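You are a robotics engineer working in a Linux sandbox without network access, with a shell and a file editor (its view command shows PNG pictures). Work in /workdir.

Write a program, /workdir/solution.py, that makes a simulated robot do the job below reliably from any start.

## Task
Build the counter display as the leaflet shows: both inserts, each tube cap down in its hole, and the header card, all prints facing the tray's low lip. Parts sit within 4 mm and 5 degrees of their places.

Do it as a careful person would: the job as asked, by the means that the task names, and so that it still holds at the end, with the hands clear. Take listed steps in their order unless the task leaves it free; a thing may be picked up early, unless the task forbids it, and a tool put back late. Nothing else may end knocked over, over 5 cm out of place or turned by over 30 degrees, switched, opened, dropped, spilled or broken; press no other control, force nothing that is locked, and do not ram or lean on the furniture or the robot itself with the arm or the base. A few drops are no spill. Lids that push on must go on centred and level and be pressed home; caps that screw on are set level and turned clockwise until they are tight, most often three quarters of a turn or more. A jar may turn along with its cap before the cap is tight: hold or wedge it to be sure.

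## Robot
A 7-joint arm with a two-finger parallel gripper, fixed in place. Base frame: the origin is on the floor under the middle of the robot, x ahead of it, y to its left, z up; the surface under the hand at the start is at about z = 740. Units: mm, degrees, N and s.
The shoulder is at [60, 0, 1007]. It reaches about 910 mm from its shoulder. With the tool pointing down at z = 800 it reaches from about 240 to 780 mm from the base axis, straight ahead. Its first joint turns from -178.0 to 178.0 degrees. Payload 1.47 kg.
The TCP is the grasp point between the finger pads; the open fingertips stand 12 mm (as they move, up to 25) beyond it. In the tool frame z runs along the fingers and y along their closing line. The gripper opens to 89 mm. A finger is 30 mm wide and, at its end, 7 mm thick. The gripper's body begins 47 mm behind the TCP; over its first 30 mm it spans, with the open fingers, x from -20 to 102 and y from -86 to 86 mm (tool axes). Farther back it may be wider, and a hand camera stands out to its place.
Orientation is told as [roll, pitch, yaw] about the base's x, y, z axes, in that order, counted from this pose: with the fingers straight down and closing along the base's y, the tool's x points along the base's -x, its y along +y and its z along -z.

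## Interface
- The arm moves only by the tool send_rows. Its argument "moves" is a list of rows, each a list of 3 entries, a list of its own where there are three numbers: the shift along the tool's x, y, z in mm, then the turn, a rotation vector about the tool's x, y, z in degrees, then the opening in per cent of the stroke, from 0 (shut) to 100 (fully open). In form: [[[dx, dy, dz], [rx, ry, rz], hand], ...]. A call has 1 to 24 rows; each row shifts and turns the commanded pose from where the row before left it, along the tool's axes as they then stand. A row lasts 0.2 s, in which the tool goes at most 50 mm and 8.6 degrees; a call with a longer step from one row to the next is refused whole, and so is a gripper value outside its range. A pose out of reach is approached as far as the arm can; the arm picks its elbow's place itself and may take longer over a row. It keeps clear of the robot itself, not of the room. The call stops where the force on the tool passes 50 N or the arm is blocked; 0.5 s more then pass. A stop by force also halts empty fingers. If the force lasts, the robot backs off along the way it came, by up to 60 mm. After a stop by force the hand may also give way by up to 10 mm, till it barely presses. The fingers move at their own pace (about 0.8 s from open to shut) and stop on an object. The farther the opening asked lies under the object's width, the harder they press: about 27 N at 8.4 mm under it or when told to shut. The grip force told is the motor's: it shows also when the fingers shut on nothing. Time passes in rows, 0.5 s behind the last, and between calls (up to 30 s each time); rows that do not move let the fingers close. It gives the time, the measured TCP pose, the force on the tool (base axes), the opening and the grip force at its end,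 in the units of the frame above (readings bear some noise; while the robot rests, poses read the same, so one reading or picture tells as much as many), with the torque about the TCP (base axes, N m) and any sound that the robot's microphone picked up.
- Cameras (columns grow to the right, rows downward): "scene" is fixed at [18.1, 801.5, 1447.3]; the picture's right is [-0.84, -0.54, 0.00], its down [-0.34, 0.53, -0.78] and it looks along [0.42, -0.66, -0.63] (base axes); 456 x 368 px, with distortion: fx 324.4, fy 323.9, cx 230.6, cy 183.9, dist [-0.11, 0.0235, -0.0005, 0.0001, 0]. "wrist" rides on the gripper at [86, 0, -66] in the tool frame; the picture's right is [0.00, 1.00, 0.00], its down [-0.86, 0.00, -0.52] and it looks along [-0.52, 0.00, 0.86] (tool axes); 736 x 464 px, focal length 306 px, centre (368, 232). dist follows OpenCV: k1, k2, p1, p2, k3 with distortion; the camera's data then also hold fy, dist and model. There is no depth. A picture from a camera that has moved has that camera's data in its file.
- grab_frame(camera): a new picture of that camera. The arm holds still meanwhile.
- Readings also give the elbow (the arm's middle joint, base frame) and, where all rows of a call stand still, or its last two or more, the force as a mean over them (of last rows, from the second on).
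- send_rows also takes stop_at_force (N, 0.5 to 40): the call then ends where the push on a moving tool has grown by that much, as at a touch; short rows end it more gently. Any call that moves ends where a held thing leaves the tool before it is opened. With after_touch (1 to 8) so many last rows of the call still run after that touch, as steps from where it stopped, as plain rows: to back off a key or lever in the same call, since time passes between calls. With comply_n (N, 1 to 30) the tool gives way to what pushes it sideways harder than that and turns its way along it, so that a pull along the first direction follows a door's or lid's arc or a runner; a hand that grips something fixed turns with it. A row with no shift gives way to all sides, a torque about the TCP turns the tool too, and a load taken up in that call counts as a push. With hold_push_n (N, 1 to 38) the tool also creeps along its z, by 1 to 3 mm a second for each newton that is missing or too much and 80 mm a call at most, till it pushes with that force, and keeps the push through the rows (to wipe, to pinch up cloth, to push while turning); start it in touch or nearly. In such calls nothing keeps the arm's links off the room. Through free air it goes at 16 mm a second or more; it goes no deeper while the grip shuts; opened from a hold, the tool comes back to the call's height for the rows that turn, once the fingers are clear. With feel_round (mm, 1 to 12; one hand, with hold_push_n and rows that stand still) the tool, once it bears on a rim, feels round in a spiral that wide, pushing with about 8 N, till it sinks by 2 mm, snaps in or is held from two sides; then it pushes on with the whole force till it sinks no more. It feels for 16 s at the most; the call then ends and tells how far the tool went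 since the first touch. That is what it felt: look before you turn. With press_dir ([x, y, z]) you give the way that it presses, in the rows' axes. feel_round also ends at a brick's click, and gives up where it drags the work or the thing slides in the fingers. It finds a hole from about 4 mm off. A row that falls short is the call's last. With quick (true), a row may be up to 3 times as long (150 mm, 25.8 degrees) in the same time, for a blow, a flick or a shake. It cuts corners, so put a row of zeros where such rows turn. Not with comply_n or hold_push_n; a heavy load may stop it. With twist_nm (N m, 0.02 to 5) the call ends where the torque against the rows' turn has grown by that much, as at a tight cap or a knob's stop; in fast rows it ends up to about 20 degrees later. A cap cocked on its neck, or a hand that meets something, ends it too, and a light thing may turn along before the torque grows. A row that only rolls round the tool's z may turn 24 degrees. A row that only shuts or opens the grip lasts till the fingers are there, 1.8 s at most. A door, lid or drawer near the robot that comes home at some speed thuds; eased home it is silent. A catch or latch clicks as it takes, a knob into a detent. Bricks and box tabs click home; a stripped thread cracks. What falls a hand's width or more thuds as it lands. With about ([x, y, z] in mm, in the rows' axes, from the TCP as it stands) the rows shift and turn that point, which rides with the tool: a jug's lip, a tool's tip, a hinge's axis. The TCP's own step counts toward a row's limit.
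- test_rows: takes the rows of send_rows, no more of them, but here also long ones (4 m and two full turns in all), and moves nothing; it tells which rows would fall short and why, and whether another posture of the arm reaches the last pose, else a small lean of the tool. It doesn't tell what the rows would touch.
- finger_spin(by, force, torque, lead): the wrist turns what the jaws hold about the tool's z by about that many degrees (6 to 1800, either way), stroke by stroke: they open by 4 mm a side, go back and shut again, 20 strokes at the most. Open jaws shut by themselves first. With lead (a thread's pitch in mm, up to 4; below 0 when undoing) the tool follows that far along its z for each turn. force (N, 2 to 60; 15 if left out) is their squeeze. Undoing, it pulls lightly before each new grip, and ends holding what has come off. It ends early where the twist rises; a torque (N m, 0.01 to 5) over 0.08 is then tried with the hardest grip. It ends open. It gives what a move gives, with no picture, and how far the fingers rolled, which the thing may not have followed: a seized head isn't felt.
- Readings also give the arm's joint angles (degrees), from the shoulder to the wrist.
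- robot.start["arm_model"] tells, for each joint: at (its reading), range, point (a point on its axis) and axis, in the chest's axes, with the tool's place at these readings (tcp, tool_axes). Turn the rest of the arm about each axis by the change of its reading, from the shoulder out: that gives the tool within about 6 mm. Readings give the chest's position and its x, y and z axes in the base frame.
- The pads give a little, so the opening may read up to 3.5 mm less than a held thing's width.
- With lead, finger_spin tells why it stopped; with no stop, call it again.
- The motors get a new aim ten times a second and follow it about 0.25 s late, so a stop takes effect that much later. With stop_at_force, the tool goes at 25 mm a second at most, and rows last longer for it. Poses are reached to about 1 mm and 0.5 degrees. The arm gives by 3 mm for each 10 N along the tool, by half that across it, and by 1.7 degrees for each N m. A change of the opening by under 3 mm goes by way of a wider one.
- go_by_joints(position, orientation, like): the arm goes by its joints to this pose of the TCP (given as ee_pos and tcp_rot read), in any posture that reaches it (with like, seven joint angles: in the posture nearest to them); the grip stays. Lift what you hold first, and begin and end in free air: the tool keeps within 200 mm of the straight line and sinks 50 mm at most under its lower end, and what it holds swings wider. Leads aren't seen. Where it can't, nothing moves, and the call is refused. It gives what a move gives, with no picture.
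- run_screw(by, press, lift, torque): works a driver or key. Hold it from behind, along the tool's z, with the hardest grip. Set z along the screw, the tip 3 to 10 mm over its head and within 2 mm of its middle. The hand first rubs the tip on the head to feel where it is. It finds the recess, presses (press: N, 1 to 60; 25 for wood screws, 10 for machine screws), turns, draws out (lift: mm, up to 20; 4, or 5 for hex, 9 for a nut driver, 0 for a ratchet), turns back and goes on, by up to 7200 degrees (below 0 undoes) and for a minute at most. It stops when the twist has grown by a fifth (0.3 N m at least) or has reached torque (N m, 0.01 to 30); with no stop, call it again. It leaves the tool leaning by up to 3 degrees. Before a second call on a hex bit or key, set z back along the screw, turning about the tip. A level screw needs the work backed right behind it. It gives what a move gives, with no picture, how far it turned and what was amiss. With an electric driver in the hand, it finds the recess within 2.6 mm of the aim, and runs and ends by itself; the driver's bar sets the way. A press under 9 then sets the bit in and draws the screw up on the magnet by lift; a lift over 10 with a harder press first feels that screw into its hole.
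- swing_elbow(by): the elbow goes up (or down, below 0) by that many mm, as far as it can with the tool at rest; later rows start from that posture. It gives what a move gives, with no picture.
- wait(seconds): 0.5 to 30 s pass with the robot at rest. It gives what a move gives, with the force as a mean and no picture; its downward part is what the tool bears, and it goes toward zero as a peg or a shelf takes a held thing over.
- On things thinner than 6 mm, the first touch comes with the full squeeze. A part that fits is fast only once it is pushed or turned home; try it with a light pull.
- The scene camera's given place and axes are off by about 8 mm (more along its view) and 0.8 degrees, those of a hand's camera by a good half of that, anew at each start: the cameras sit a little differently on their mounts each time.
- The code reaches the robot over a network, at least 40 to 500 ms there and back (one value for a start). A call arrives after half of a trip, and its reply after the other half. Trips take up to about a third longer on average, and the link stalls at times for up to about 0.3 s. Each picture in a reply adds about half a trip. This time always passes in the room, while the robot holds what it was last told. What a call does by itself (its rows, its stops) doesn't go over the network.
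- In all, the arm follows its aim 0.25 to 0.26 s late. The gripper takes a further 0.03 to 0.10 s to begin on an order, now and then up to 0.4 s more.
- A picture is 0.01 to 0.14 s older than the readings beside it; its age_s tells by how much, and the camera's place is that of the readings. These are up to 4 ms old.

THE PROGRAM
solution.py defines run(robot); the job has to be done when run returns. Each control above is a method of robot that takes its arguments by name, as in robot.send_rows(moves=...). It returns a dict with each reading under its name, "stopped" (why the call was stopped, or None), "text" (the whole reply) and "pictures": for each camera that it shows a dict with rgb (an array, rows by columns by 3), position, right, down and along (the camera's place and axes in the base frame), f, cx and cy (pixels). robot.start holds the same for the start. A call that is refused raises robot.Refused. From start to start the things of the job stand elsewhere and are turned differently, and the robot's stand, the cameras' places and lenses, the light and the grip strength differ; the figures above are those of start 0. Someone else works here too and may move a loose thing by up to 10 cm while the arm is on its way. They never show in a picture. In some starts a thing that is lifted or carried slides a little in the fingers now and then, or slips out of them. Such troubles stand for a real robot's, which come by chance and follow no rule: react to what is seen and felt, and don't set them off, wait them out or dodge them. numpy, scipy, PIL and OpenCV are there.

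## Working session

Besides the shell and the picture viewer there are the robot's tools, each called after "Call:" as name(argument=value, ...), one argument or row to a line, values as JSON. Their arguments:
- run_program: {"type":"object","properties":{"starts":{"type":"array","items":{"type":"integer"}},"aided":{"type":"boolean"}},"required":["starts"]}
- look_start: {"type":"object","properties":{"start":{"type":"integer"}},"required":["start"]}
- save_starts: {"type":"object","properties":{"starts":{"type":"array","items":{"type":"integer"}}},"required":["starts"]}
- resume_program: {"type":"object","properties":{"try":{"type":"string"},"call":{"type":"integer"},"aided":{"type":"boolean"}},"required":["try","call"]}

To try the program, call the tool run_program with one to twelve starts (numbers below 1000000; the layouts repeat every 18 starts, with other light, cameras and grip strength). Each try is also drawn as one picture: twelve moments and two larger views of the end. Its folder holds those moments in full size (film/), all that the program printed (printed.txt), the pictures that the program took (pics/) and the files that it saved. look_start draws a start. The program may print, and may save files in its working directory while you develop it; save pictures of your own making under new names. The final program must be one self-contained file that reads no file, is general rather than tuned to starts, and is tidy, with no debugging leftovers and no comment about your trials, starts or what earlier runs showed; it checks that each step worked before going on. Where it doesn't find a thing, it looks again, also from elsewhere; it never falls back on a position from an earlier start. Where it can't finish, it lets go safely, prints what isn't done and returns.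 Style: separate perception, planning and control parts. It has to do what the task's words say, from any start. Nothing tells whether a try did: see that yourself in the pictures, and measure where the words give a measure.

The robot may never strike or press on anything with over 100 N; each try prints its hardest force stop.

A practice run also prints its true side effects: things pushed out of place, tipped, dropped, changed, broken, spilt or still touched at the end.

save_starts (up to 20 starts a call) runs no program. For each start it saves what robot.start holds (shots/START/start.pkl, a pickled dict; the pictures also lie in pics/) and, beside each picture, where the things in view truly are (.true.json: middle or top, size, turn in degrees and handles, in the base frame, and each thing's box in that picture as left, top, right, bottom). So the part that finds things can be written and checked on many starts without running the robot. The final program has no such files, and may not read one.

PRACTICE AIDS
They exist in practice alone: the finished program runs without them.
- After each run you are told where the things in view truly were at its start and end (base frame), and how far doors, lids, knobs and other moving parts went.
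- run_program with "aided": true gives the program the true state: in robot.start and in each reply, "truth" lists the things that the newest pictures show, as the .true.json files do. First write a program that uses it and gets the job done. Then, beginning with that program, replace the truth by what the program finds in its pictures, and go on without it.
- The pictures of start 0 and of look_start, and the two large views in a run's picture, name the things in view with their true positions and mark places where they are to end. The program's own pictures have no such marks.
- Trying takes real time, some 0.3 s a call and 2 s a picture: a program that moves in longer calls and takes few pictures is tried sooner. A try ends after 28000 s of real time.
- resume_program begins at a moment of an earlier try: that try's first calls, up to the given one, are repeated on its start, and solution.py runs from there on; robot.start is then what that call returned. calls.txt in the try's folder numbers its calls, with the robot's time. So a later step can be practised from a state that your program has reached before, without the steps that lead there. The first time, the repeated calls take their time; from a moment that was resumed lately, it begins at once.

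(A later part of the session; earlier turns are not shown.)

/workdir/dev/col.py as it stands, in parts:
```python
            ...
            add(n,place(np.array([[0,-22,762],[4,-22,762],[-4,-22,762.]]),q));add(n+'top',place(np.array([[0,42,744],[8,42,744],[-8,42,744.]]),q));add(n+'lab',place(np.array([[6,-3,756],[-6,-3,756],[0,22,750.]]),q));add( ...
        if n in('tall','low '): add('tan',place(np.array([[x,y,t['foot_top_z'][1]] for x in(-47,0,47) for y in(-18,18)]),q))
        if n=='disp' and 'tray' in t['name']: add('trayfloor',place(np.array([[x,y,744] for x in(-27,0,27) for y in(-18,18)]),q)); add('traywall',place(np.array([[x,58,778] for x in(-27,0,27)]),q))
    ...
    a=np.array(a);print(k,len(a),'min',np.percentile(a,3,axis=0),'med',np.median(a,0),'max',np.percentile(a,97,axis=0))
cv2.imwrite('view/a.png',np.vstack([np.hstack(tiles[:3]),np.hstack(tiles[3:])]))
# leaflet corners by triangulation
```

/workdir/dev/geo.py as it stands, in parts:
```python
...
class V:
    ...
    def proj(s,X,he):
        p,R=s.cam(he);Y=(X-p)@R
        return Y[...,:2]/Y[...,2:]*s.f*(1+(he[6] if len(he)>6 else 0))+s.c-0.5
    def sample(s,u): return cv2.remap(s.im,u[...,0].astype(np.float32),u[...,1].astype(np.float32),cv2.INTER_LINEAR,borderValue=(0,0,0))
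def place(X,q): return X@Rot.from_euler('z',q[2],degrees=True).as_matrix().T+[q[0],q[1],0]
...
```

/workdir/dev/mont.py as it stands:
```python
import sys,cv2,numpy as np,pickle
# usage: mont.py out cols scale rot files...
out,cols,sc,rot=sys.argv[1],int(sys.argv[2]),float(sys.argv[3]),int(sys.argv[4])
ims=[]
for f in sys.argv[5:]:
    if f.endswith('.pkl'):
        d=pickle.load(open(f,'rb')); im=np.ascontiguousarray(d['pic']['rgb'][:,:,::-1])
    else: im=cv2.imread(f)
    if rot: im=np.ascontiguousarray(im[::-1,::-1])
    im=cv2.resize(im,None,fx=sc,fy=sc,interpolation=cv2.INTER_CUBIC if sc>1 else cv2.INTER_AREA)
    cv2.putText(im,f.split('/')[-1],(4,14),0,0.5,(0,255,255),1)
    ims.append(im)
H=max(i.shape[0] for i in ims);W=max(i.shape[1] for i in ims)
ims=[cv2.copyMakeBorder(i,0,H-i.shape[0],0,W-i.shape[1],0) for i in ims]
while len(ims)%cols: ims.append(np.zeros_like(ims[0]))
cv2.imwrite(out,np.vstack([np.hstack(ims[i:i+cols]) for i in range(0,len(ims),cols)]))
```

Call:
run_program(
  starts=[29,30,31,32,33,35,18,23,34],
  aided=true,
)

```text
start 29: the program ran to its end; ended at 13 s after 13 calls; force stops 0; side effects: none; picture: runs/010_start29/film.png
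truly, at the start (base frame, mm): display tray middle [699.0, 79.0, 759.0], turned 91.0 degrees; tall display insert middle [679.0, 330.0, 767.0], turned -84.0 degrees; low display insert middle [588.0, 328.0, 756.0], turned -94.0 degrees; header card middle [631.0, -195.0, 848.0], turned -97.0 degrees; body cream travel tube middle [562.0, 483.0, 748.0], turned -96.0 degrees; body cream travel tube middle [512.0, -186.0, 748.0], turned -87.0 degrees; foot balm travel tube middle [471.0, 281.0, 748.0], turned -81.0 degrees; foot balm travel tube middle [553.0, -349.0, 748.0], turned -64.0 degrees; foot balm travel tube middle [510.0, -112.0, 748.0], turned -78.0 degrees; hand cream travel tube middle [474.0, 385.0, 748.0], turned -111.0 degrees; hand cream travel tube middle [482.0, -260.0, 748.0], turned -105.0 degrees; hand cream travel tube middle [544.0, 108.0, 748.0], turned -83.0 degrees
truly, at the end (base frame, mm): display tray middle [699.0, 79.0, 759.0], turned 91.0 degrees; tall display insert middle [679.0, 330.0, 767.0], turned -84.0 degrees; low display insert middle [588.0, 328.0, 756.0], turned -94.0 degrees; header card middle [631.0, -195.0, 848.0], turned -97.0 degrees; body cream travel tube middle [562.0, 483.0, 748.0], turned -96.0 degrees; body cream travel tube middle [512.0, -186.0, 748.0], turned -87.0 degrees; foot balm travel tube middle [471.0, 281.0, 748.0], turned -81.0 degrees; foot balm travel tube middle [553.0, -349.0, 748.0], turned -64.0 degrees; foot balm travel tube middle [510.0, -112.0, 748.0], turned -78.0 degrees; hand cream travel tube middle [474.0, 385.0, 748.0], turned -111.0 degrees; hand cream travel tube middle [482.0, -260.0, 748.0], turned -105.0 degrees; hand cream travel tube middle [544.0, 108.0, 748.0], turned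 -83.0 degrees; slotted block middle [634.0, -195.0, 757.0], turned -97.0 degrees
off 5 [ 0.61113167  0.84611474 -0.04440338]

start 30: the program ran to its end; ended at 14 s after 13 calls; force stops 0; side effects: none; picture: runs/010_start30/film.png
truly, at the start (base frame, mm): display tray middle [603.0, 43.0, 759.0], turned -163.0 degrees; tall display insert middle [668.0, 349.0, 767.0], turned -90.0 degrees; low display insert middle [573.0, 337.0, 756.0], turned -86.0 degrees; header card middle [733.0, -268.0, 848.0], turned -77.0 degrees; body cream travel tube middle [429.0, 410.0, 748.0], turned -95.0 degrees; body cream travel tube middle [476.0, -183.0, 748.0], turned -73.0 degrees; foot balm travel tube middle [429.0, 291.0, 748.0], turned -88.0 degrees; foot balm travel tube middle [565.0, -398.0, 748.0], turned -102.0 degrees; foot balm travel tube middle [444.0, -82.0, 748.0], turned -89.0 degrees; hand cream travel tube middle [460.0, 350.0, 748.0], turned -92.0 degrees; hand cream travel tube middle [576.0, -313.0, 748.0], turned -112.0 degrees; hand cream travel tube middle [519.0, 183.0, 748.0], turned -91.0 degrees
truly, at the end (base frame, mm): display tray middle [603.0, 43.0, 759.0], turned -163.0 degrees; tall display insert middle [668.0, 349.0, 767.0], turned -90.0 degrees; low display insert middle [573.0, 337.0, 756.0], turned -86.0 degrees; header card middle [733.0, -268.0, 848.0], turned -77.0 degrees; body cream travel tube middle [429.0, 410.0, 748.0], turned -95.0 degrees; body cream travel tube middle [476.0, -183.0, 748.0], turned -73.0 degrees; foot balm travel tube middle [429.0, 291.0, 748.0], turned -88.0 degrees; foot balm travel tube middle [565.0, -398.0, 748.0], turned -102.0 degrees; foot balm travel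 tube middle [444.0, -82.0, 748.0], turned -89.0 degrees; hand cream travel tube middle [460.0, 350.0, 748.0], turned -92.0 degrees; hand cream travel tube middle [576.0, -313.0, 748.0], turned -112.0 degrees; hand cream travel tube middle [519.0, 183.0, 748.0], turned -91.0 degrees; slotted block middle [736.0, -268.0, 757.0], turned -77.0 degrees

start 31: the program ran to its end; ended at 14 s after 13 calls; force stops 0; side effects: none; picture: runs/010_start31/film.png
truly, at the start (base frame, mm): display tray middle [624.0, 129.0, 759.0], turned 3.0 degrees; tall display insert middle [742.0, 459.0, 767.0], turned -89.0 degrees; low display insert middle [635.0, 450.0, 756.0], turned -94.0 degrees; header card middle [697.0, -146.0, 848.0], turned -129.0 degrees; body cream travel tube middle [514.0, 525.0, 748.0], turned -88.0 degrees; body cream travel tube middle [517.0, -86.0, 748.0], turned -102.0 degrees; foot balm travel tube middle [526.0, 372.0, 748.0], turned -91.0 degrees; foot balm travel tube middle [510.0, -282.0, 748.0], turned -66.0 degrees; foot balm travel tube middle [573.0, 17.0, 748.0], turned -83.0 degrees; hand cream travel tube middle [511.0, 450.0, 748.0], turned -83.0 degrees; hand cream travel tube middle [519.0, -180.0, 748.0], turned -96.0 degrees; hand cream travel tube middle [573.0, 242.0, 748.0], turned -80.0 degrees
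truly, at the end (base frame, mm): display tray middle [624.0, 129.0, 759.0], turned 3.0 degrees; tall display insert middle [742.0, 459.0, 767.0], turned -89.0 degrees; low display insert middle [635.0, 450.0, 756.0], turned -94.0 degrees; header card middle [697.0, -146.0, 848.0], turned -129.0 degrees; body cream travel tube middle [514.0, 525.0, 748.0], turned -88.0 degrees; body cream travel tube middle [517.0, -86.0, 748.0], turned -102.0 degrees; foot balm travel tube middle [526.0, 372.0, 748.0], turned -91.0 degrees; foot balm travel tube middle [510.0, -282.0, 748.0], turned -66.0 degrees; foot balm travel tube middle [573.0, 17.0, 748.0], turned -83.0 degrees; hand cream travel tube middle [511.0, 450.0, 748.0], turned -83.0 degrees; hand cream travel tube middle [519.0, -180.0, 748.0], turned -96.0 degrees; hand cream travel tube middle [573.0, 242.0, 748.0], turned -80.0 degrees; slotted block middle [699.0, -147.0, 757.0], turned -129.0 degrees

start 32: the program ran to its end; ended at 13 s after 13 calls; force stops 0; side effects: none; picture: runs/010_start32/film.png
truly, at the start (base frame, mm): display tray middle [599.0, 227.0, 759.0], turned 177.0 degrees; tall display insert middle [662.0, 442.0, 767.0], turned -102.0 degrees; low display insert middle [544.0, 454.0, 756.0], turned -94.0 degrees; header card middle [633.0, -45.0, 848.0], turned -91.0 degrees; body cream travel tube middle [491.0, 629.0, 748.0], turned -103.0 degrees; body cream travel tube middle [439.0, -46.0, 748.0], turned -91.0 degrees; foot balm travel tube middle [432.0, 424.0, 748.0], turned -93.0 degrees; foot balm travel tube middle [499.0, -254.0, 748.0], turned -111.0 degrees; foot balm travel tube middle [479.0, 83.0, 748.0], turned -50.0 degrees; hand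 cream travel tube middle [387.0, 504.0, 748.0], turned -106.0 degrees; hand cream travel tube middle [466.0, -148.0, 748.0], turned -120.0 degrees; hand cream travel tube middle [395.0, 225.0, 748.0], turned -97.0 degrees; slotted block middle [636.0, -45.0, 757.0], turned -91.0 degrees
truly, at the end (base frame, mm): display tray middle [599.0, 227.0, 759.0], turned 177.0 degrees; tall display insert middle [662.0, 442.0, 767.0], turned -102.0 degrees; low display insert middle [544.0, 454.0, 756.0], turned -94.0 degrees; header card middle [633.0, -45.0, 848.0], turned -91.0 degrees; body cream travel tube middle [491.0, 629.0, 748.0], turned -103.0 degrees; body cream travel tube middle [439.0, -46.0, 748.0], turned -91.0 degrees; foot balm travel tube middle [432.0, 424.0, 748.0], turned -93.0 degrees; foot balm travel tube middle [499.0, -254.0, 748.0], turned -111.0 degrees; foot balm travel tube middle [479.0, 83.0, 748.0], turned -50.0 degrees; hand cream travel tube middle [387.0, 504.0, 748.0], turned -106.0 degrees; hand cream travel tube middle [466.0, -148.0, 748.0], turned -120.0 degrees; hand cream travel tube middle [395.0, 225.0, 748.0], turned -97.0 degrees; slotted block middle [636.0, -45.0, 757.0], turned -91.0 degrees

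start 33: the program ran to its end; ended at 14 s after 13 calls; force stops 0; side effects: none; picture: runs/010_start33/film.png
truly, at the start (base frame, mm): display tray middle [560.0, 5.0, 759.0], turned -5.0 degrees; tall display insert middle [742.0, 263.0, 767.0], turned 81.0 degrees; low display insert middle [605.0, 349.0, 756.0], turned -83.0 degrees; header card middle [737.0, -214.0, 848.0], turned -91.0 degrees; body cream travel tube middle [456.0, 365.0, 748.0], turned -84.0 degrees; body cream travel tube middle [468.0, -233.0, 748.0], turned -102.0 degrees; foot balm travel tube middle [441.0, 229.0, 748.0], turned -98.0 degrees; foot balm travel tube middle [585.0, -397.0, 748.0], turned -100.0 degrees; foot balm travel tube middle [585.0, -107.0, 748.0], turned -87.0 degrees; hand cream travel tube middle [446.0, 296.0, 748.0], turned -97.0 degrees; hand cream travel tube middle [446.0, -334.0, 748.0], turned -134.0 degrees; hand cream travel tube middle [585.0, 170.0, 748.0], turned -61.0 degrees
truly, at the end (base frame, mm): display tray middle [560.0, 5.0, 759.0], turned -5.0 degrees; tall display insert middle [742.0, 263.0, 767.0], turned 81.0 degrees; low display insert middle [605.0, 349.0, 756.0], turned -83.0 degrees; header card middle [737.0, -214.0, 848.0], turned -91.0 degrees; body cream travel tube middle [456.0, 365.0, 748.0], turned -84.0 degrees; body cream travel tube middle [468.0, -233.0, 748.0], turned -102.0 degrees; foot balm travel tube middle [441.0, 229.0, 748.0], turned -98.0 degrees; foot balm travel tube middle [585.0, -397.0, 748.0], turned -100.0 degrees; foot balm travel tube middle [585.0, -107.0, 748.0], turned -87.0 degrees; hand cream travel tube middle [446.0, 296.0, 748.0], turned -97.0 degrees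; hand cream travel tube middle [446.0, -334.0, 748.0], turned -134.0 degrees; hand cream travel tube middle [585.0, 170.0, 748.0], turned -61.0 degrees; slotted block middle [740.0, -214.0, 757.0], turned -91.0 degrees

start 35: the program ran to its end; ended at 13 s after 13 calls; force stops 0; side effects: none; picture: runs/010_start35/film.png
truly, at the start (base frame, mm): display tray middle [532.0, 38.0, 759.0], turned -10.0 degrees; tall display insert middle [703.0, 347.0, 767.0], turned -111.0 degrees; low display insert middle [749.0, 72.0, 756.0], turned 103.0 degrees; header card middle [722.0, -269.0, 848.0], turned -55.0 degrees; body cream travel tube middle [437.0, 436.0, 748.0], turned -83.0 degrees; body cream travel tube middle [456.0, -178.0, 748.0], turned -95.0 degrees; foot balm travel tube middle [553.0, 284.0, 748.0], turned -87.0 degrees; foot balm travel tube middle [438.0, -346.0, 748.0], turned -101.0 degrees; foot balm travel tube middle [429.0, -104.0, 748.0], turned -86.0 degrees; hand cream travel tube middle [432.0, 318.0, 748.0], turned -80.0 degrees; hand cream travel tube middle [571.0, -288.0, 748.0], turned -113.0 degrees; hand cream travel tube middle [572.0, 208.0, 748.0], turned -87.0 degrees
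truly, at the end (base frame, mm): display tray middle [532.0, 38.0, 759.0], turned -10.0 degrees; tall display insert middle [703.0, 347.0, 767.0], turned -111.0 degrees; low display insert middle [749.0, 72.0, 756.0], turned 103.0 degrees; header card middle [722.0, -269.0, 848.0], turned -55.0 degrees; body cream travel tube middle [456.0, -178.0, 748.0], turned -95.0 degrees; foot balm travel tube middle [553.0, 284.0, 748.0], turned -87.0 degrees; foot balm travel tube middle [438.0, -346.0, 748.0], turned -101.0 degrees; foot balm travel tube middle [429.0, -104.0, 748.0], turned -86.0 degrees; hand cream travel tube middle [432.0, 318.0, 748.0], turned -80.0 degrees; hand cream travel tube middle [571.0, -288.0, 748.0], turned -113.0 degrees; hand cream travel tube middle [572.0, 208.0, 748.0], turned -87.0 degrees; slotted block middle [724.0, -267.0, 757.0], turned -55.0 degrees
off 2 [-0.69835209  0.80164791 -0.33368371]
off 3 [ 0.33012434  0.00912265 -0.94440338]
off 4 [ 0.01914525 -1.01209909 -0.34440338]

start 18: the program ran to its end; ended at 15 s after 13 calls; force stops 0; side effects: none; picture: runs/010_start18/film.png
truly, at the start (base frame, mm): display tray middle [526.0, 144.0, 759.0], turned 89.0 degrees; tall display insert middle [532.0, 418.0, 767.0], turned 97.0 degrees; low display insert middle [425.0, 373.0, 756.0], turned -92.0 degrees; header card middle [622.0, -161.0, 848.0], turned -130.0 degrees; body cream travel tube middle [368.0, 531.0, 748.0], turned -82.0 degrees; body cream travel tube middle [312.0, -142.0, 748.0], turned -85.0 degrees; foot balm travel tube middle [310.0, 340.0, 748.0], turned -90.0 degrees; foot balm travel tube middle [406.0, -322.0, 748.0], turned -64.0 degrees; foot balm travel tube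 middle [370.0, -8.0, 748.0], turned -85.0 degrees; hand cream travel tube middle [321.0, 442.0, 748.0], turned -92.0 degrees; hand cream travel tube middle [323.0, -220.0, 748.0], turned -78.0 degrees; hand cream travel tube middle [288.0, 200.0, 748.0], turned -103.0 degrees
truly, at the end (base frame, mm): display tray middle [526.0, 144.0, 759.0], turned 89.0 degrees; tall display insert middle [532.0, 418.0, 767.0], turned 97.0 degrees; low display insert middle [425.0, 373.0, 756.0], turned -92.0 degrees; header card middle [622.0, -161.0, 848.0], turned -130.0 degrees; body cream travel tube middle [368.0, 531.0, 748.0], turned -82.0 degrees; body cream travel tube middle [312.0, -142.0, 748.0], turned -85.0 degrees; foot balm travel tube middle [310.0, 340.0, 748.0], turned -90.0 degrees; foot balm travel tube middle [406.0, -322.0, 748.0], turned -64.0 degrees; foot balm travel tube middle [370.0, -8.0, 748.0], turned -85.0 degrees; hand cream travel tube middle [321.0, 442.0, 748.0], turned -92.0 degrees; hand cream travel tube middle [323.0, -220.0, 748.0], turned -78.0 degrees; hand cream travel tube middle [288.0, 200.0, 748.0], turned -103.0 degrees; slotted block middle [624.0, -163.0, 757.0], turned -130.0 degrees
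off 3 [0.73012434 0.70912265 0.15559662]

start 23: the program ran to its end; ended at 16 s after 13 calls; force stops 0; side effects: none; picture: runs/010_start23/film.png
truly, at the start (base frame, mm): display tray middle [498.0, 141.0, 759.0], turned -28.0 degrees; tall display insert middle [578.0, 474.0, 767.0], turned -84.0 degrees; low display insert middle [476.0, 383.0, 756.0], turned -96.0 degrees; header card middle [494.0, -116.0, 848.0], turned -90.0 degrees; body cream travel tube middle [369.0, 535.0, 748.0], turned -96.0 degrees; body cream travel tube middle [366.0, -88.0, 748.0], turned -85.0 degrees; foot balm travel tube middle [363.0, 383.0, 748.0], turned -87.0 degrees; foot balm travel tube middle [427.0, -285.0, 748.0], turned -108.0 degrees; foot balm travel tube middle [361.0, -9.0, 748.0], turned -95.0 degrees; hand cream travel tube middle [345.0, 464.0, 748.0], turned -104.0 degrees; hand cream travel tube middle [352.0, -198.0, 748.0], turned -92.0 degrees; hand cream travel tube middle [338.0, 295.0, 748.0], turned -110.0 degrees
truly, at the end (base frame, mm): display tray middle [498.0, 141.0, 759.0], turned -28.0 degrees; tall display insert middle [578.0, 474.0, 767.0], turned -84.0 degrees; low display insert middle [476.0, 383.0, 756.0], turned -96.0 degrees; header card middle [494.0, -116.0, 848.0], turned -90.0 degrees; body cream travel tube middle [369.0, 535.0, 748.0], turned -96.0 degrees; body cream travel tube middle [366.0, -88.0, 748.0], turned -85.0 degrees; foot balm travel tube middle [427.0, -285.0, 748.0], turned -108.0 degrees; foot balm travel tube middle [361.0, -9.0, 748.0], turned -95.0 degrees; hand cream travel tube middle [345.0, 464.0, 748.0], turned -104.0 degrees; hand cream travel tube middle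 [352.0, -198.0, 748.0], turned -92.0 degrees; slotted block middle [497.0, -116.0, 757.0], turned -90.0 degrees

start 34: the program ran to its end; ended at 16 s after 13 calls; force stops 0; side effects: none; picture: runs/010_start34/film.png
truly, at the start (base frame, mm): display tray middle [678.0, -25.0, 759.0], turned 3.0 degrees; tall display insert middle [671.0, 323.0, 767.0], turned -98.0 degrees; low display insert middle [573.0, 309.0, 756.0], turned -82.0 degrees; header card middle [684.0, -211.0, 848.0], turned -73.0 degrees; body cream travel tube middle [440.0, 426.0, 748.0], turned -66.0 degrees; body cream travel tube middle [432.0, -179.0, 748.0], turned -83.0 degrees; foot balm travel tube middle [431.0, 282.0, 748.0], turned -86.0 degrees; foot balm travel tube middle [547.0, -367.0, 748.0], turned -60.0 degrees; foot balm travel tube middle [473.0, -45.0, 748.0], turned -46.0 degrees; hand cream travel tube middle [459.0, 350.0, 748.0], turned -92.0 degrees; hand cream travel tube middle [562.0, -163.0, 748.0], turned -117.0 degrees; hand cream travel tube middle [563.0, 91.0, 748.0], turned -74.0 degrees
truly, at the end (base frame, mm): display tray middle [678.0, -25.0, 759.0], turned 3.0 degrees; tall display insert middle [671.0, 323.0, 767.0], turned -98.0 degrees; low display insert middle [573.0, 309.0, 756.0], turned -82.0 degrees; header card middle [684.0, -211.0, 848.0], turned -73.0 degrees; body cream travel tube middle [440.0, 426.0, 748.0], turned -66.0 degrees; body cream travel tube middle [432.0, -179.0, 748.0], turned -83.0 degrees; foot balm travel tube middle [431.0, 282.0, 748.0], turned -86.0 degrees; foot balm travel tube middle [547.0, -367.0, 748.0], turned -60.0 degrees; foot balm travel tube middle [473.0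, -45.0, 748.0], turned -46.0 degrees; hand cream travel tube middle [459.0, 350.0, 748.0], turned -92.0 degrees; hand cream travel tube middle [562.0, -163.0, 748.0], turned -117.0 degrees; hand cream travel tube middle [563.0, 91.0, 748.0], turned -74.0 degrees; slotted block middle [687.0, -211.0, 757.0], turned -73.0 degrees
```

```bash
cd /workdir; python3 dev/mont.py view/m.png 3 0.7 0 runs/009_start19/s?.pkl runs/009_start24/s?.pkl
```

```text
(no output)
```

View /workdir/view/m.png

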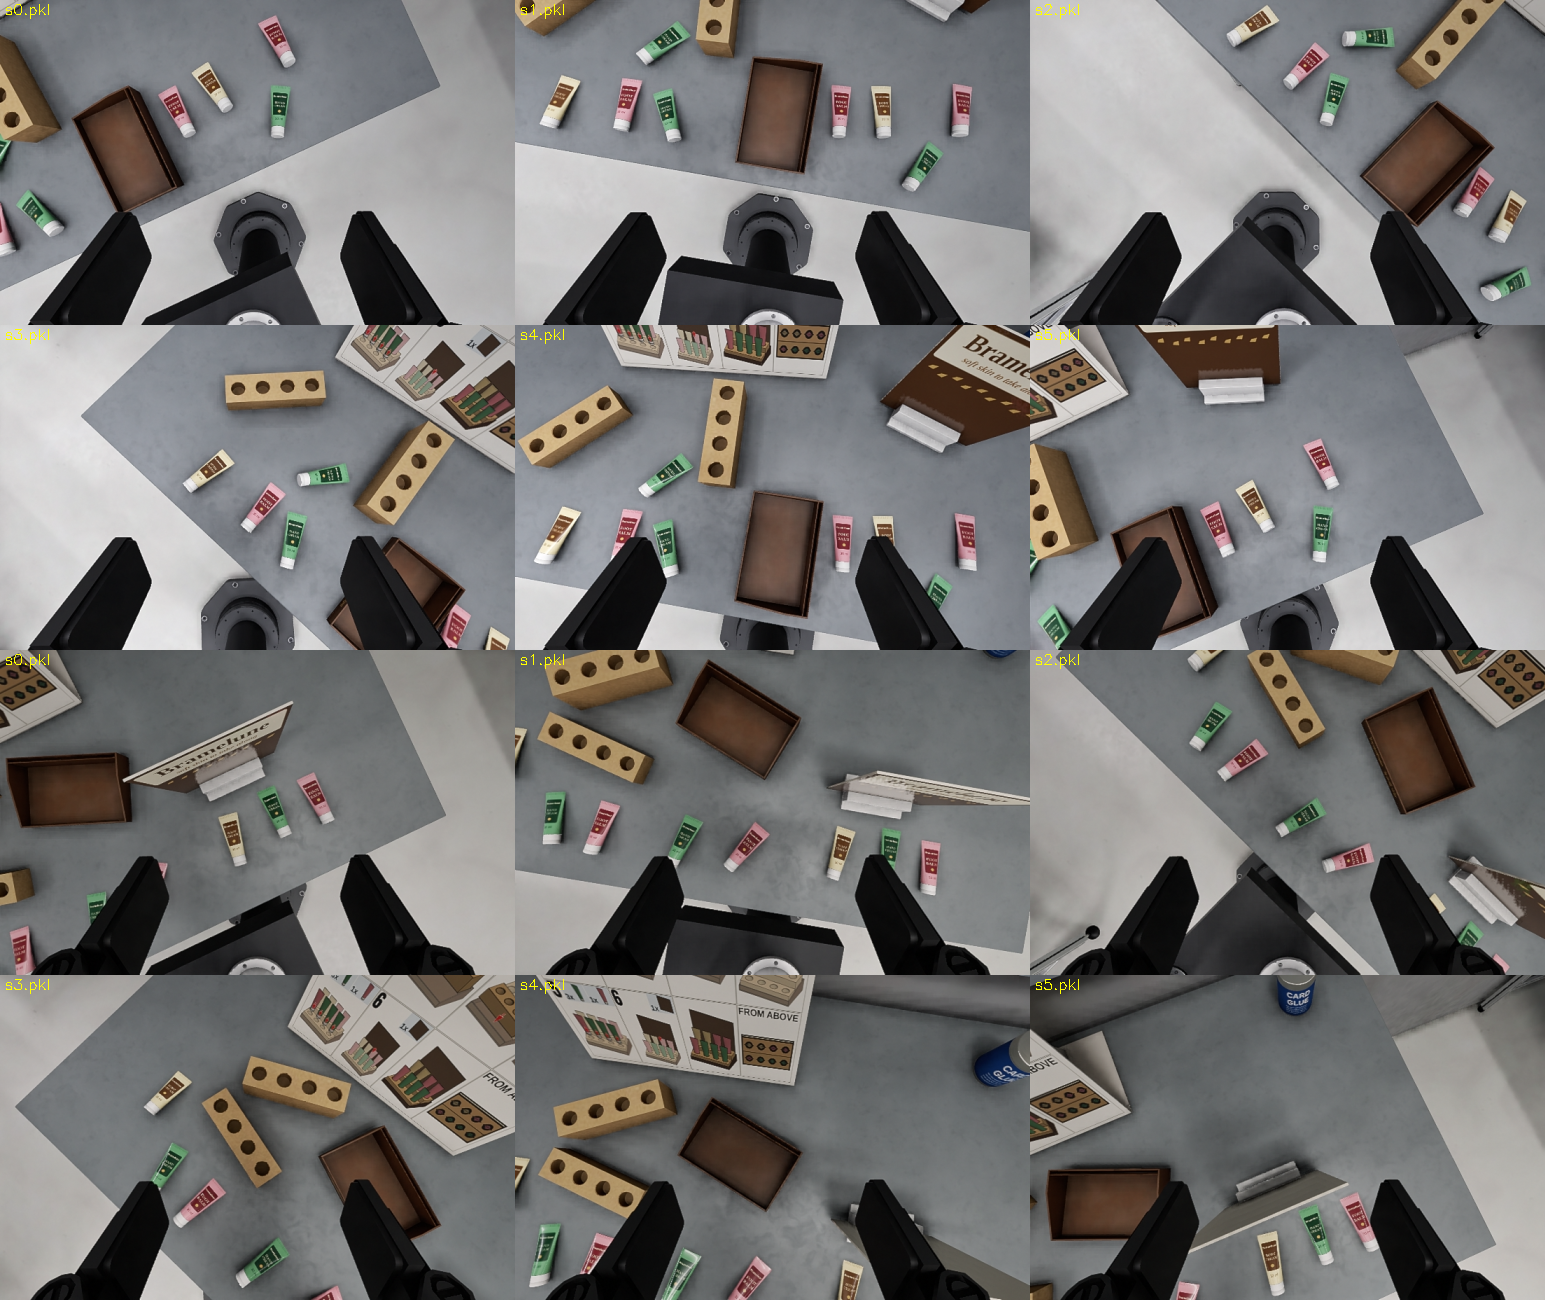

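```bash
cd /workdir; mkdir -p dev/src; cat > dev/col2.py <<'E'
import sys;sys.path.insert(0,'dev')
from geo import *
he=np.array([0,0,-9.,0,0,0])
def ring(T):
    return T
D={}
fig=np.full((900,1800,3),255,np.uint8)
def add(k,c,ref):
    c=c.reshape(-1,3); c=c[c.max(1)>0]
    L=np.log((c+6)/(ref+6)); D.setdefault(k,[]).append(np.c_[L[:,0]-L[:,1],L[:,2]-L[:,1],L[:,1]])
for run in sorted(glob.glob('runs/009_*')+glob.glob('runs/010_*')):
    refs=[]
    for f in sorted(glob.glob(run+'/s?.pkl')):
        v=V(f)
        g=np.stack(np.meshgrid(np.arange(450,760,8.),np.arange(-350,550,8.),[740.]),-1).reshape(-1,1,3)
        u=v.proj(g,he); ok=(u[...,0]>0)&(u[...,0]<735)&(u[...,1]>0)&(u[...,1]<290)
        ref=np.median(v.sample(u)[ok],0); refs.append(ref)
        def S(X):
            u=v.proj(X[:,None],he); ok=(u[...,0]>0)&(u[...,0]<735)&(u[...,1]>0)&(u[...,1]<290); return v.sample(u)[ok]
        c=S(g[:,0]); add('table',c[::10],ref)
        for t in v.d['truth']:
            q=[*t['centre'][:2],t['yaw']]; n=t['name']
            G=lambda xs,ys,zs: place(np.stack(np.meshgrid(xs,ys,zs),-1).reshape(-1,3).astype(float),q)
            if 'tray' in n: add('tray',S(G(np.arange(-90,91,10),np.arange(-55,56,10),[745])),ref)
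            elif 'insert' in n:
                z=t['foot_top_z'][1]; add('tan',S(G(np.arange(-85,86,10),[-20,20],[z])),ref); add('hole',S(G([-70.5,-23.5,23.5,70.5],[-6,0,6],[z])),ref); add('tanside',S(G(np.arange(-85,86,10),[-27,27],[750])),ref)
            elif 'tube' in n:
                add(n[:4],S(G([-8,-4,0,4,8],np.arange(-25,42,5),[752])),ref); add('cap',S(G([-4,0,4],[-43,-40],[760])),ref)
            elif 'card' in n:
                R=Rot.from_euler('z',q[2],degrees=True).as_matrix(); side=((v.p-t['centre'])@R)[1]
                if side<-60: add('cardf',S(G(np.arange(-80,81,10),[0],[790,810,850])),ref); add('cardband',S(G(np.arange(-80,81,10),[-2],[895,915,935])),ref)
                if side>60: add('cardb',S(G(np.arange(-80,81,10),[0],[790,850,910])),ref)
            elif 'block' in n: add('block',S(G(np.arange(-50,51,10),[-25,-15],[750])),ref)
            elif 'leaflet' in n:
                s=np.arange(10,200,10); add('leaf',S(place(np.r_[np.c_[np.arange(-200,200,10),np.full(40,-96.5+4*.454),np.full(40,744)]],q)),ref)
    print(run[-8:],[r.astype(int).tolist() for r in refs])
for k,v in D.items():
    a=np.vstack(v); print(k,len(a),'a',np.percentile(a[:,0],[2,10,50,90,98]),'b',np.percentile(a[:,1],[2,10,50,90,98]),'l',np.percentile(a[:,2],[2,10,50,90,98]))
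cols={'table':(128,128,128),'tray':(0,40,120),'tan':(0,170,220),'tanside':(0,100,130),'body':(0,230,230),'foot':(200,0,255),'hand':(0,180,0),'cap':(255,200,0),'cardf':(0,0,255),'cardb':(0,0,0),'leaf':(255,0,0)}
rng=np.random.default_rng(0)
for k,c in cols.items():
    a=np.vstack(D[k]); a=a[rng.permutation(len(a))[:2500]]
    for x in a:
        cv2.circle(fig,(int(400+x[0]*450),int(200-x[1]*600)),1,c,-1); cv2.circle(fig,(int(1750+(x[1]-x[0])*500-150),int(250-x[2]*300)),1,c,-1)
for t in np.arange(-1,1.01,.2):
    cv2.putText(fig,'%.1f'%t,(int(400+t*450),890),0,.4,(0,0,0)); cv2.putText(fig,'%.1f'%t,(0,int(200-t*600)),0,.4,(0,0,0))
    cv2.putText(fig,'%.1f'%(t-.4),(int(1600+(t-.4)*500),890),0,.4,(0,0,0)); cv2.putText(fig,'%.1f'%(2*t),(1760,int(250-t*600)),0,.4,(0,0,0))
cv2.imwrite('view/a.png',fig)
E
python3 dev/col2.py
```

```text
_start19 [[119, 122, 127], [118, 121, 125], [113, 116, 119], [128, 131, 131], [127, 130, 134], [134, 137, 142]]
_start20 [[117, 120, 114], [124, 127, 122], [130, 133, 128], [128, 128, 121], [125, 126, 120], [122, 126, 122]]
_start21 [[135, 144, 147], [136, 146, 149], [143, 152, 155], [124, 130, 130], [139, 149, 150], [134, 144, 146]]
_start22 [[121, 129, 136], [113, 120, 125], [113, 119, 125], [109, 114, 115], [109, 116, 122], [120, 127, 133]]
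_start24 [[94, 97, 97], [101, 103, 102], [95, 96, 96], [98, 100, 95], [101, 103, 101], [100, 104, 105]]
_start25 [[125, 129, 127], [118, 121, 119], [133, 135, 131], [129, 132, 128], [125, 128, 125], [135, 139, 138]]
_start26 [[108, 116, 118], [118, 127, 128], [112, 120, 119], [104, 109, 108], [113, 120, 119], [109, 116, 117]]
_start27 [[116, 127, 138], [120, 130, 141], [111, 122, 133], [107, 117, 125], [120, 131, 142], [121, 132, 143]]
_start28 [[138, 134, 134], [131, 127, 127], [126, 122, 122], [113, 109, 106], [135, 131, 128], [134, 130, 131]]
_start18 [[126, 115, 105], [118, 108, 99], [111, 99, 89], [113, 102, 88], [125, 112, 101], [128, 116, 107]]
_start23 [[131, 135, 134], [137, 141, 140], [130, 134, 133], [134, 137, 127], [141, 144, 140], [133, 137, 137]]
_start29 [[121, 116, 118], [131, 125, 125], [131, 125, 125], [107, 101, 101], [116, 111, 108], [120, 113, 115]]
_start30 [[106, 112, 113], [108, 112, 112], [95, 98, 98], [110, 114, 111], [111, 116, 113], [116, 122, 125]]
_start31 [[125, 134, 137], [130, 139, 141], [116, 124, 128], [121, 125, 126], [127, 134, 132], [112, 119, 122]]
_start32 [[135, 128, 125], [140, 133, 128], [121, 113, 110], [119, 107, 102], [137, 130, 124], [147, 139, 136]]
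_start33 [[89, 92, 89], [94, 97, 93], [94, 96, 91], [92, 96, 92], [95, 99, 94], [97, 100, 97]]
_start34 [[126, 124, 118], [124, 121, 114], [122, 119, 110], [129, 126, 118], [117, 115, 105], [111, 108, 103]]
_start35 [[115, 119, 116], [103, 107, 106], [108, 112, 110], [114, 118, 115], [111, 116, 111], [119, 122, 119]]
table 31064 a [-0.08 -0.02  0.    0.37  0.57] b [-0.49 -0.34  0.    0.03  0.05] l [-1.6  -0.74  0.    0.23  0.49]
tray 18845 a [0.25 0.3  0.37 0.45 0.58] b [-0.45 -0.37 -0.29 -0.2  -0.14] l [-1.93 -1.3  -0.67 -0.47 -0.39]
tan 3977 a [0.12 0.15 0.19 0.28 0.38] b [-0.62 -0.43 -0.32 -0.29 -0.26] l [-1.04 -0.37  0.28  0.36  0.41]
hole 1325 a [0.14 0.16 0.29 0.39 0.49] b [-0.74 -0.62 -0.41 -0.3  -0.28] l [-1.49 -1.14 -0.64  0.3   0.36]
tanside 4409 a [-0.01  0.01  0.18  0.3   0.4 ] b [-0.66 -0.45 -0.3   0.01  0.02] l [-1.17 -0.78 -0.31  0.34  0.39]
cardf 2616 a [0.01 0.06 0.24 0.47 0.52] b [-0.58 -0.46 -0.15 -0.03  0.01] l [-1.23 -1.1  -0.62  0.29  0.42]
cardband 1719 a [0.   0.04 0.08 0.36 0.5 ] b [-0.58 -0.36 -0.11 -0.07 -0.06] l [-1.19 -0.88  0.35  0.5   0.54]
body 6624 a [-0.    0.04  0.17  0.44  0.52] b [-0.67 -0.5  -0.22 -0.11  0.01] l [-0.83 -0.64  0.03  0.58  0.64]
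cap 2106 a [-0.04  0.    0.03  0.05  0.06] b [-0.05 -0.03 -0.    0.03  0.05] l [-0.37  0.28  0.53  0.66  0.7 ]
foot 10874 a [0.03 0.24 0.41 0.96 1.18] b [-0.22 -0.03  0.05  0.12  0.19] l [-1.28 -1.01 -0.16  0.34  0.45]
hand 11651 a [-0.88 -0.59 -0.35 -0.11  0.02] b [-0.55 -0.43 -0.3  -0.16  0.  ] l [-0.85 -0.68 -0.08  0.38  0.49]
block 860 a [-0.01  0.01  0.03  0.05  0.06] b [-0.05 -0.04 -0.    0.02  0.02] l [0.26 0.32 0.45 0.55 0.61]
leaf 360 a [-0.03 -0.02 -0.    0.04  0.06] b [-0.05 -0.02  0.02  0.06  0.06] l [-0.57 -0.49 -0.24  0.38  0.47]
cardb 33 a [0.02 0.05 0.07 0.07 0.08] b [-0.1  -0.09 -0.08 -0.06 -0.01] l [-0.76 -0.71 -0.23 -0.2  -0.14]
```

View /workdir/view/a.png

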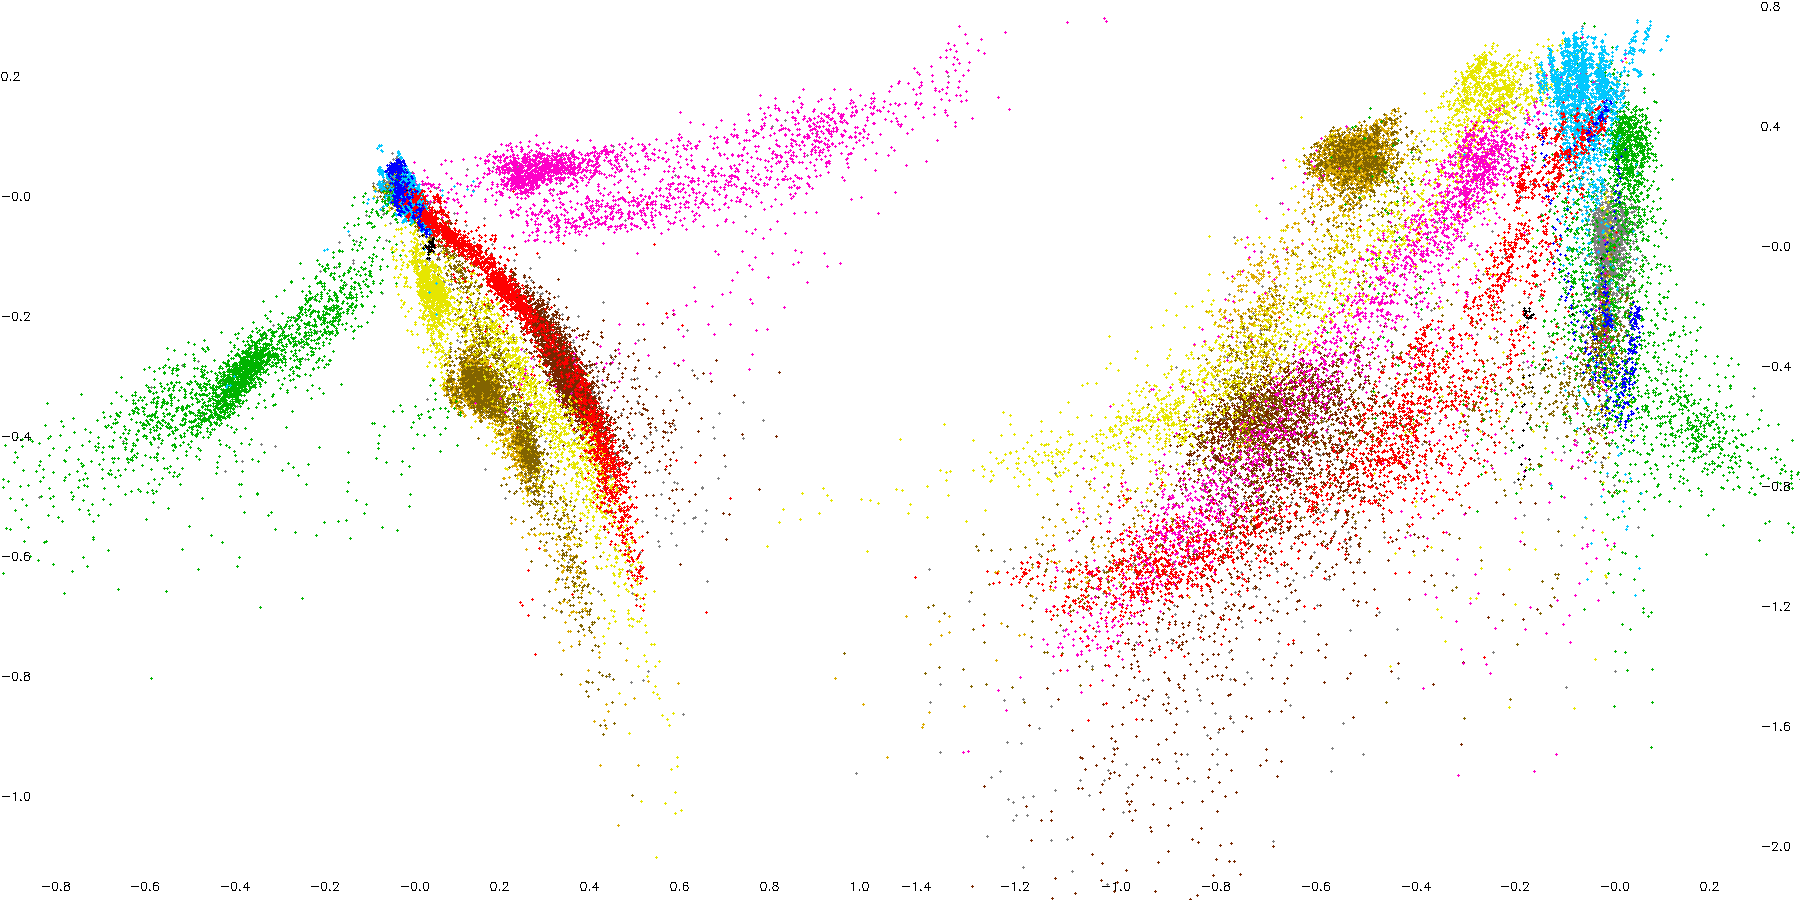

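```bash
cd /workdir; python3 dev/mont.py view/m.png 3 0.8 0 runs/008_start0/t0[0-2].pkl runs/008_start0/t0[4689].pkl runs/008_start0/t1[0-2].pkl runs/008_start0/t1[4-9].pkl runs/008_start0/t2[0].pkl runs/008_start0/t4[02].pkl
```

```text
(no output)
```

View /workdir/view/m.png

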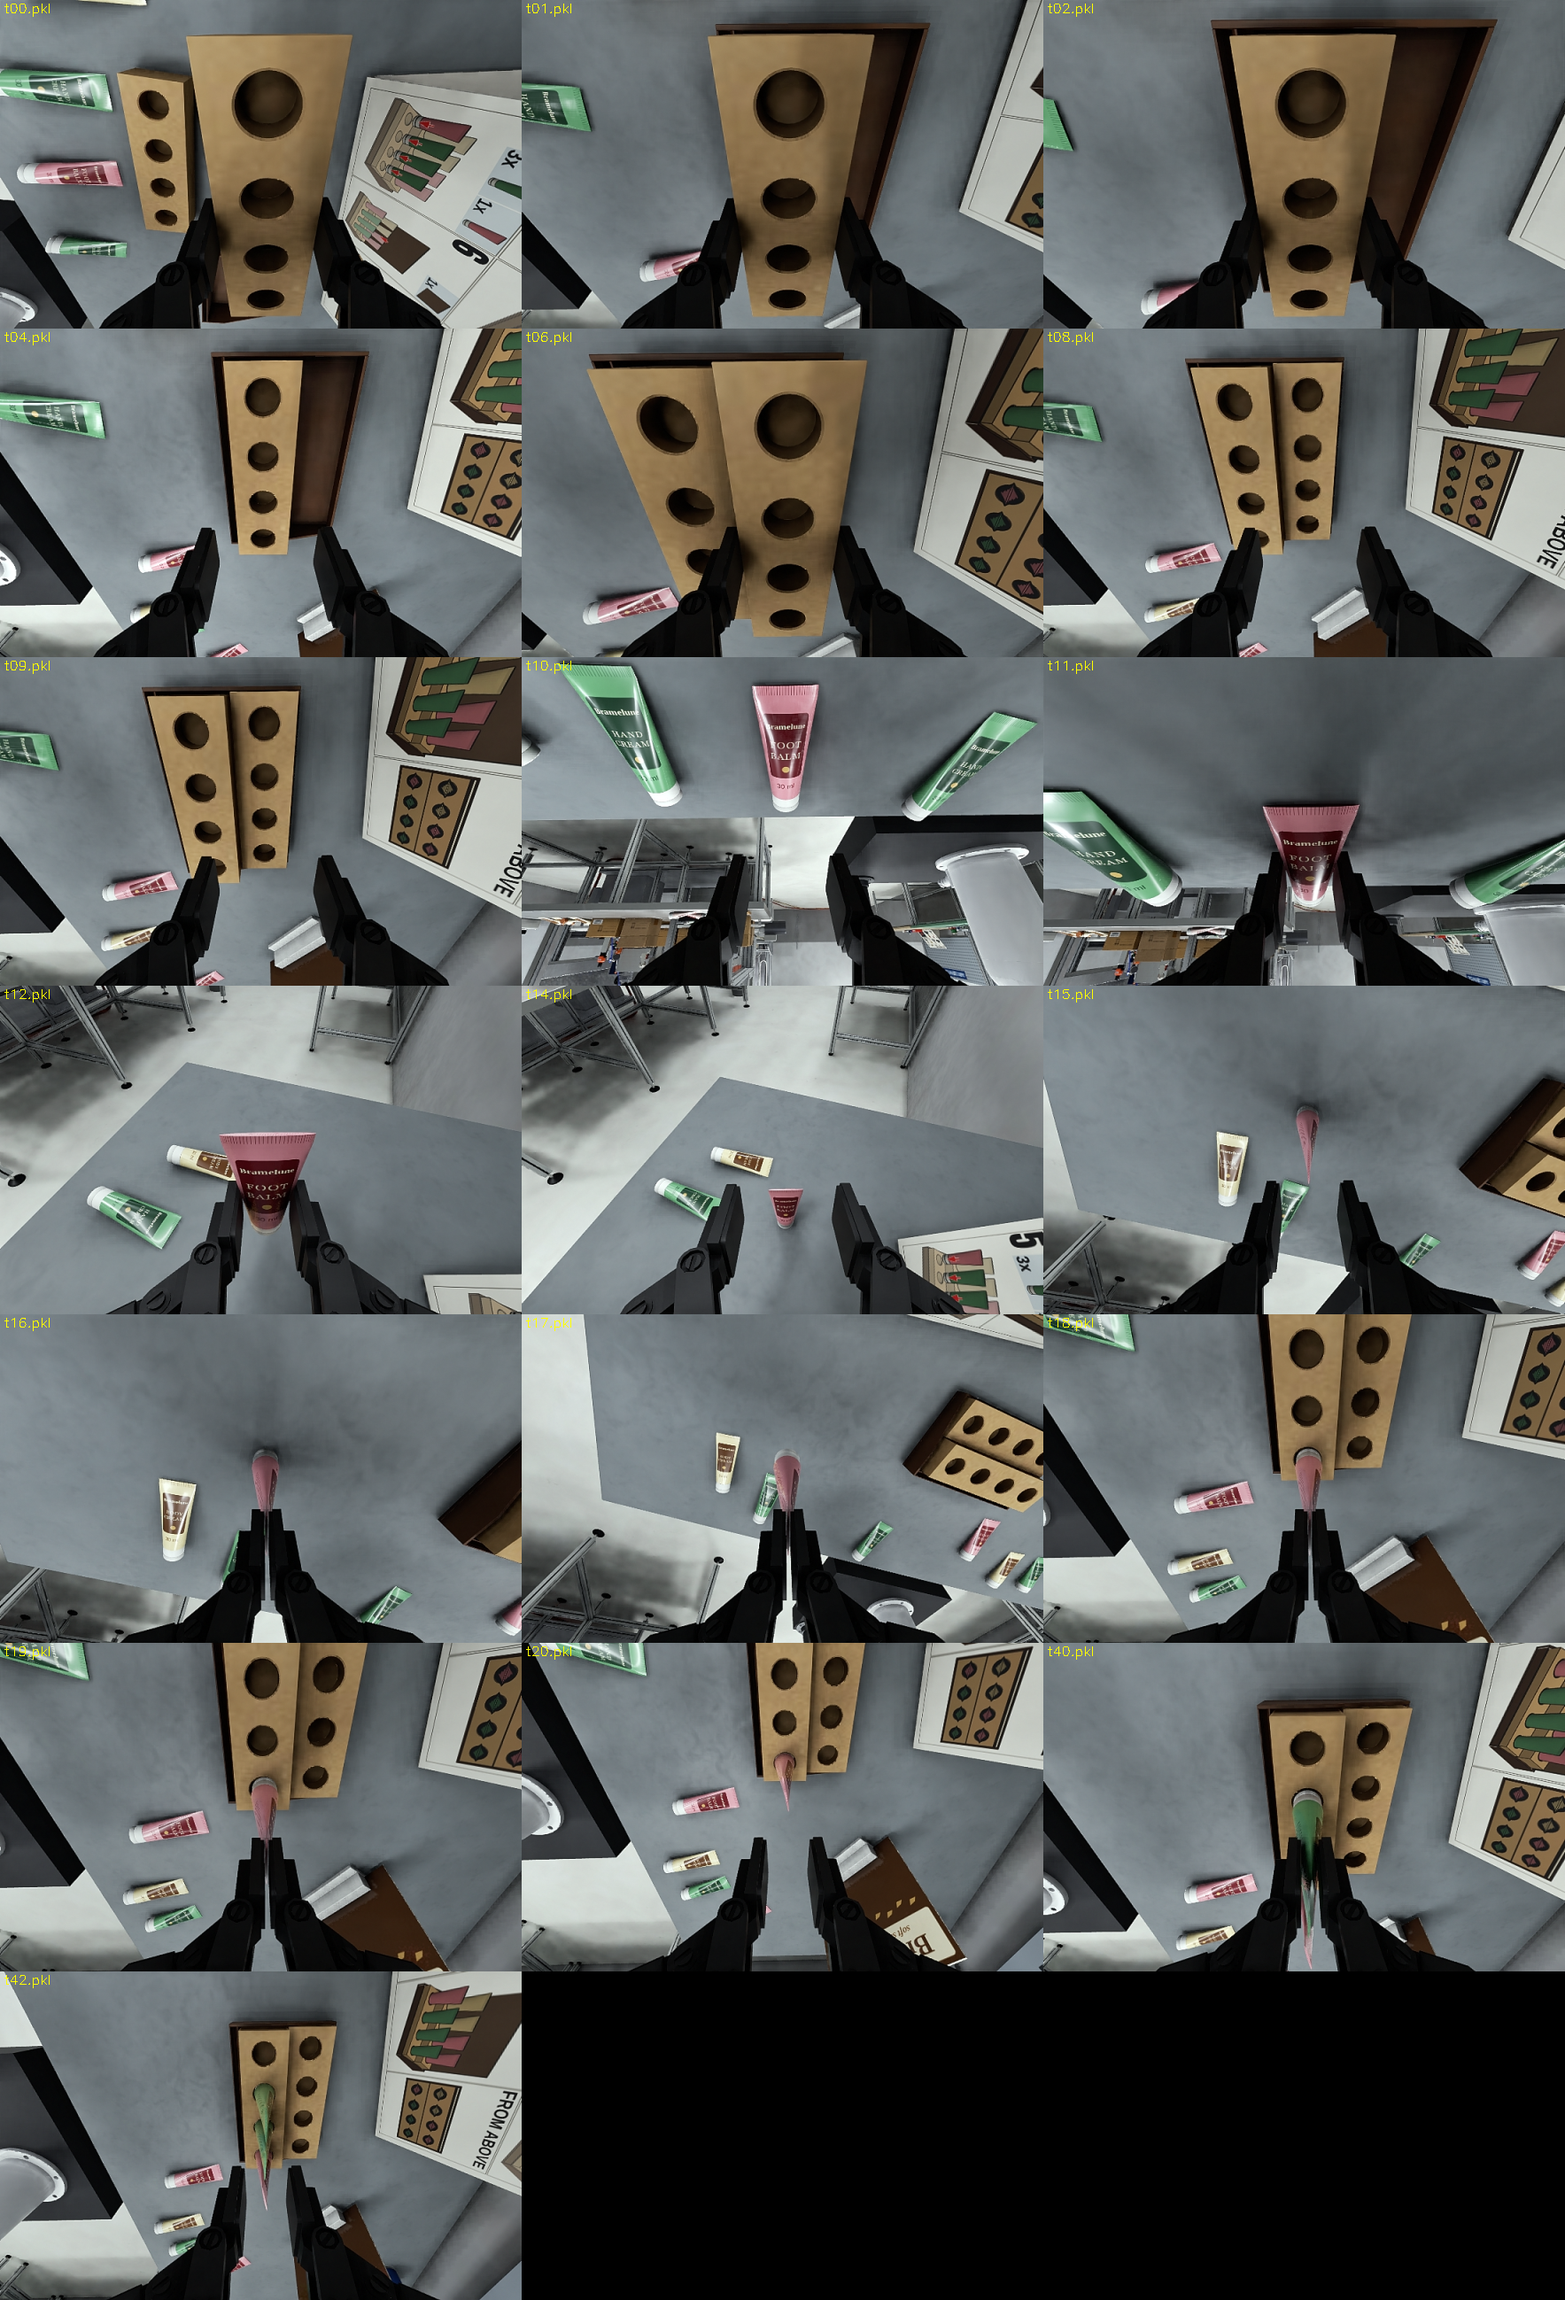

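```bash
cd /workdir; python3 - <<'E'
import pickle,cv2,numpy as np
ims=[]
for n,(x,y) in [(15,(373,215)),(17,(373,225)),(18,(373,225)),(20,(373,185)),(28,(373,230)),(29,(373,230)),(40,(373,245)),(42,(373,190))]:
    d=pickle.load(open(f'runs/008_start0/t{n}.pkl','rb')); im=d['pic']['rgb'][:,:,::-1]
    ims.append(cv2.resize(im[y-60:y+70,x-36:x+36],None,fx=5,fy=5,interpolation=cv2.INTER_CUBIC))
    print(n,d['ee'],d['rot'],d['width'],[(t['centre'],t['yaw']) for t in d['truth'] if 'tube' in t['name'] and t['tilt']<20])
cv2.imwrite('view/a.png',np.vstack([np.hstack(ims[:4]),np.hstack(ims[4:])]))
E
```

```text
15 [470.9, 460.8, 900.3] [-0.2, 0.0, -159.9] 35.0 [([470.0, 461.0, 790.0], 20.0)]
17 [471.0, 460.7, 998.0] [-0.2, -0.1, -159.9] 3.8 [([471.0, 461.0, 930.0], 20.0)]
18 [500.7, 74.9, 917.6] [0.1, -0.2, -91.3] 3.8 [([501.0, 75.0, 850.0], 89.0)]
20 [499.6, 72.2, 980.8] [0.1, -0.2, -91.3] 24.9 [([500.0, 73.0, 830.0], 97.0)]
28 [469.4, 461.0, 988.2] [-0.1, 0.1, -159.9] 6.6 [([500.0, 73.0, 830.0], 97.0), ([470.0, 461.0, 932.0], 20.0)]
29 [501.9, 121.4, 906.4] [-0.1, -0.1, -91.3] 6.6 [([500.0, 73.0, 830.0], 97.0), ([501.0, 121.0, 849.0], 89.0)]
40 [503.1, 168.5, 889.2] [-0.1, -0.1, -91.2] 11.3 [([500.0, 74.0, 830.0], 97.0), ([502.0, 122.0, 830.0], 88.0), ([503.0, 169.0, 849.0], 89.0)]
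42 [501.7, 168.0, 977.3] [0.0, -0.1, -91.2] 25.1 [([500.0, 74.0, 830.0], 97.0), ([502.0, 122.0, 830.0], 88.0), ([503.0, 169.0, 830.0], 89.0)]
```

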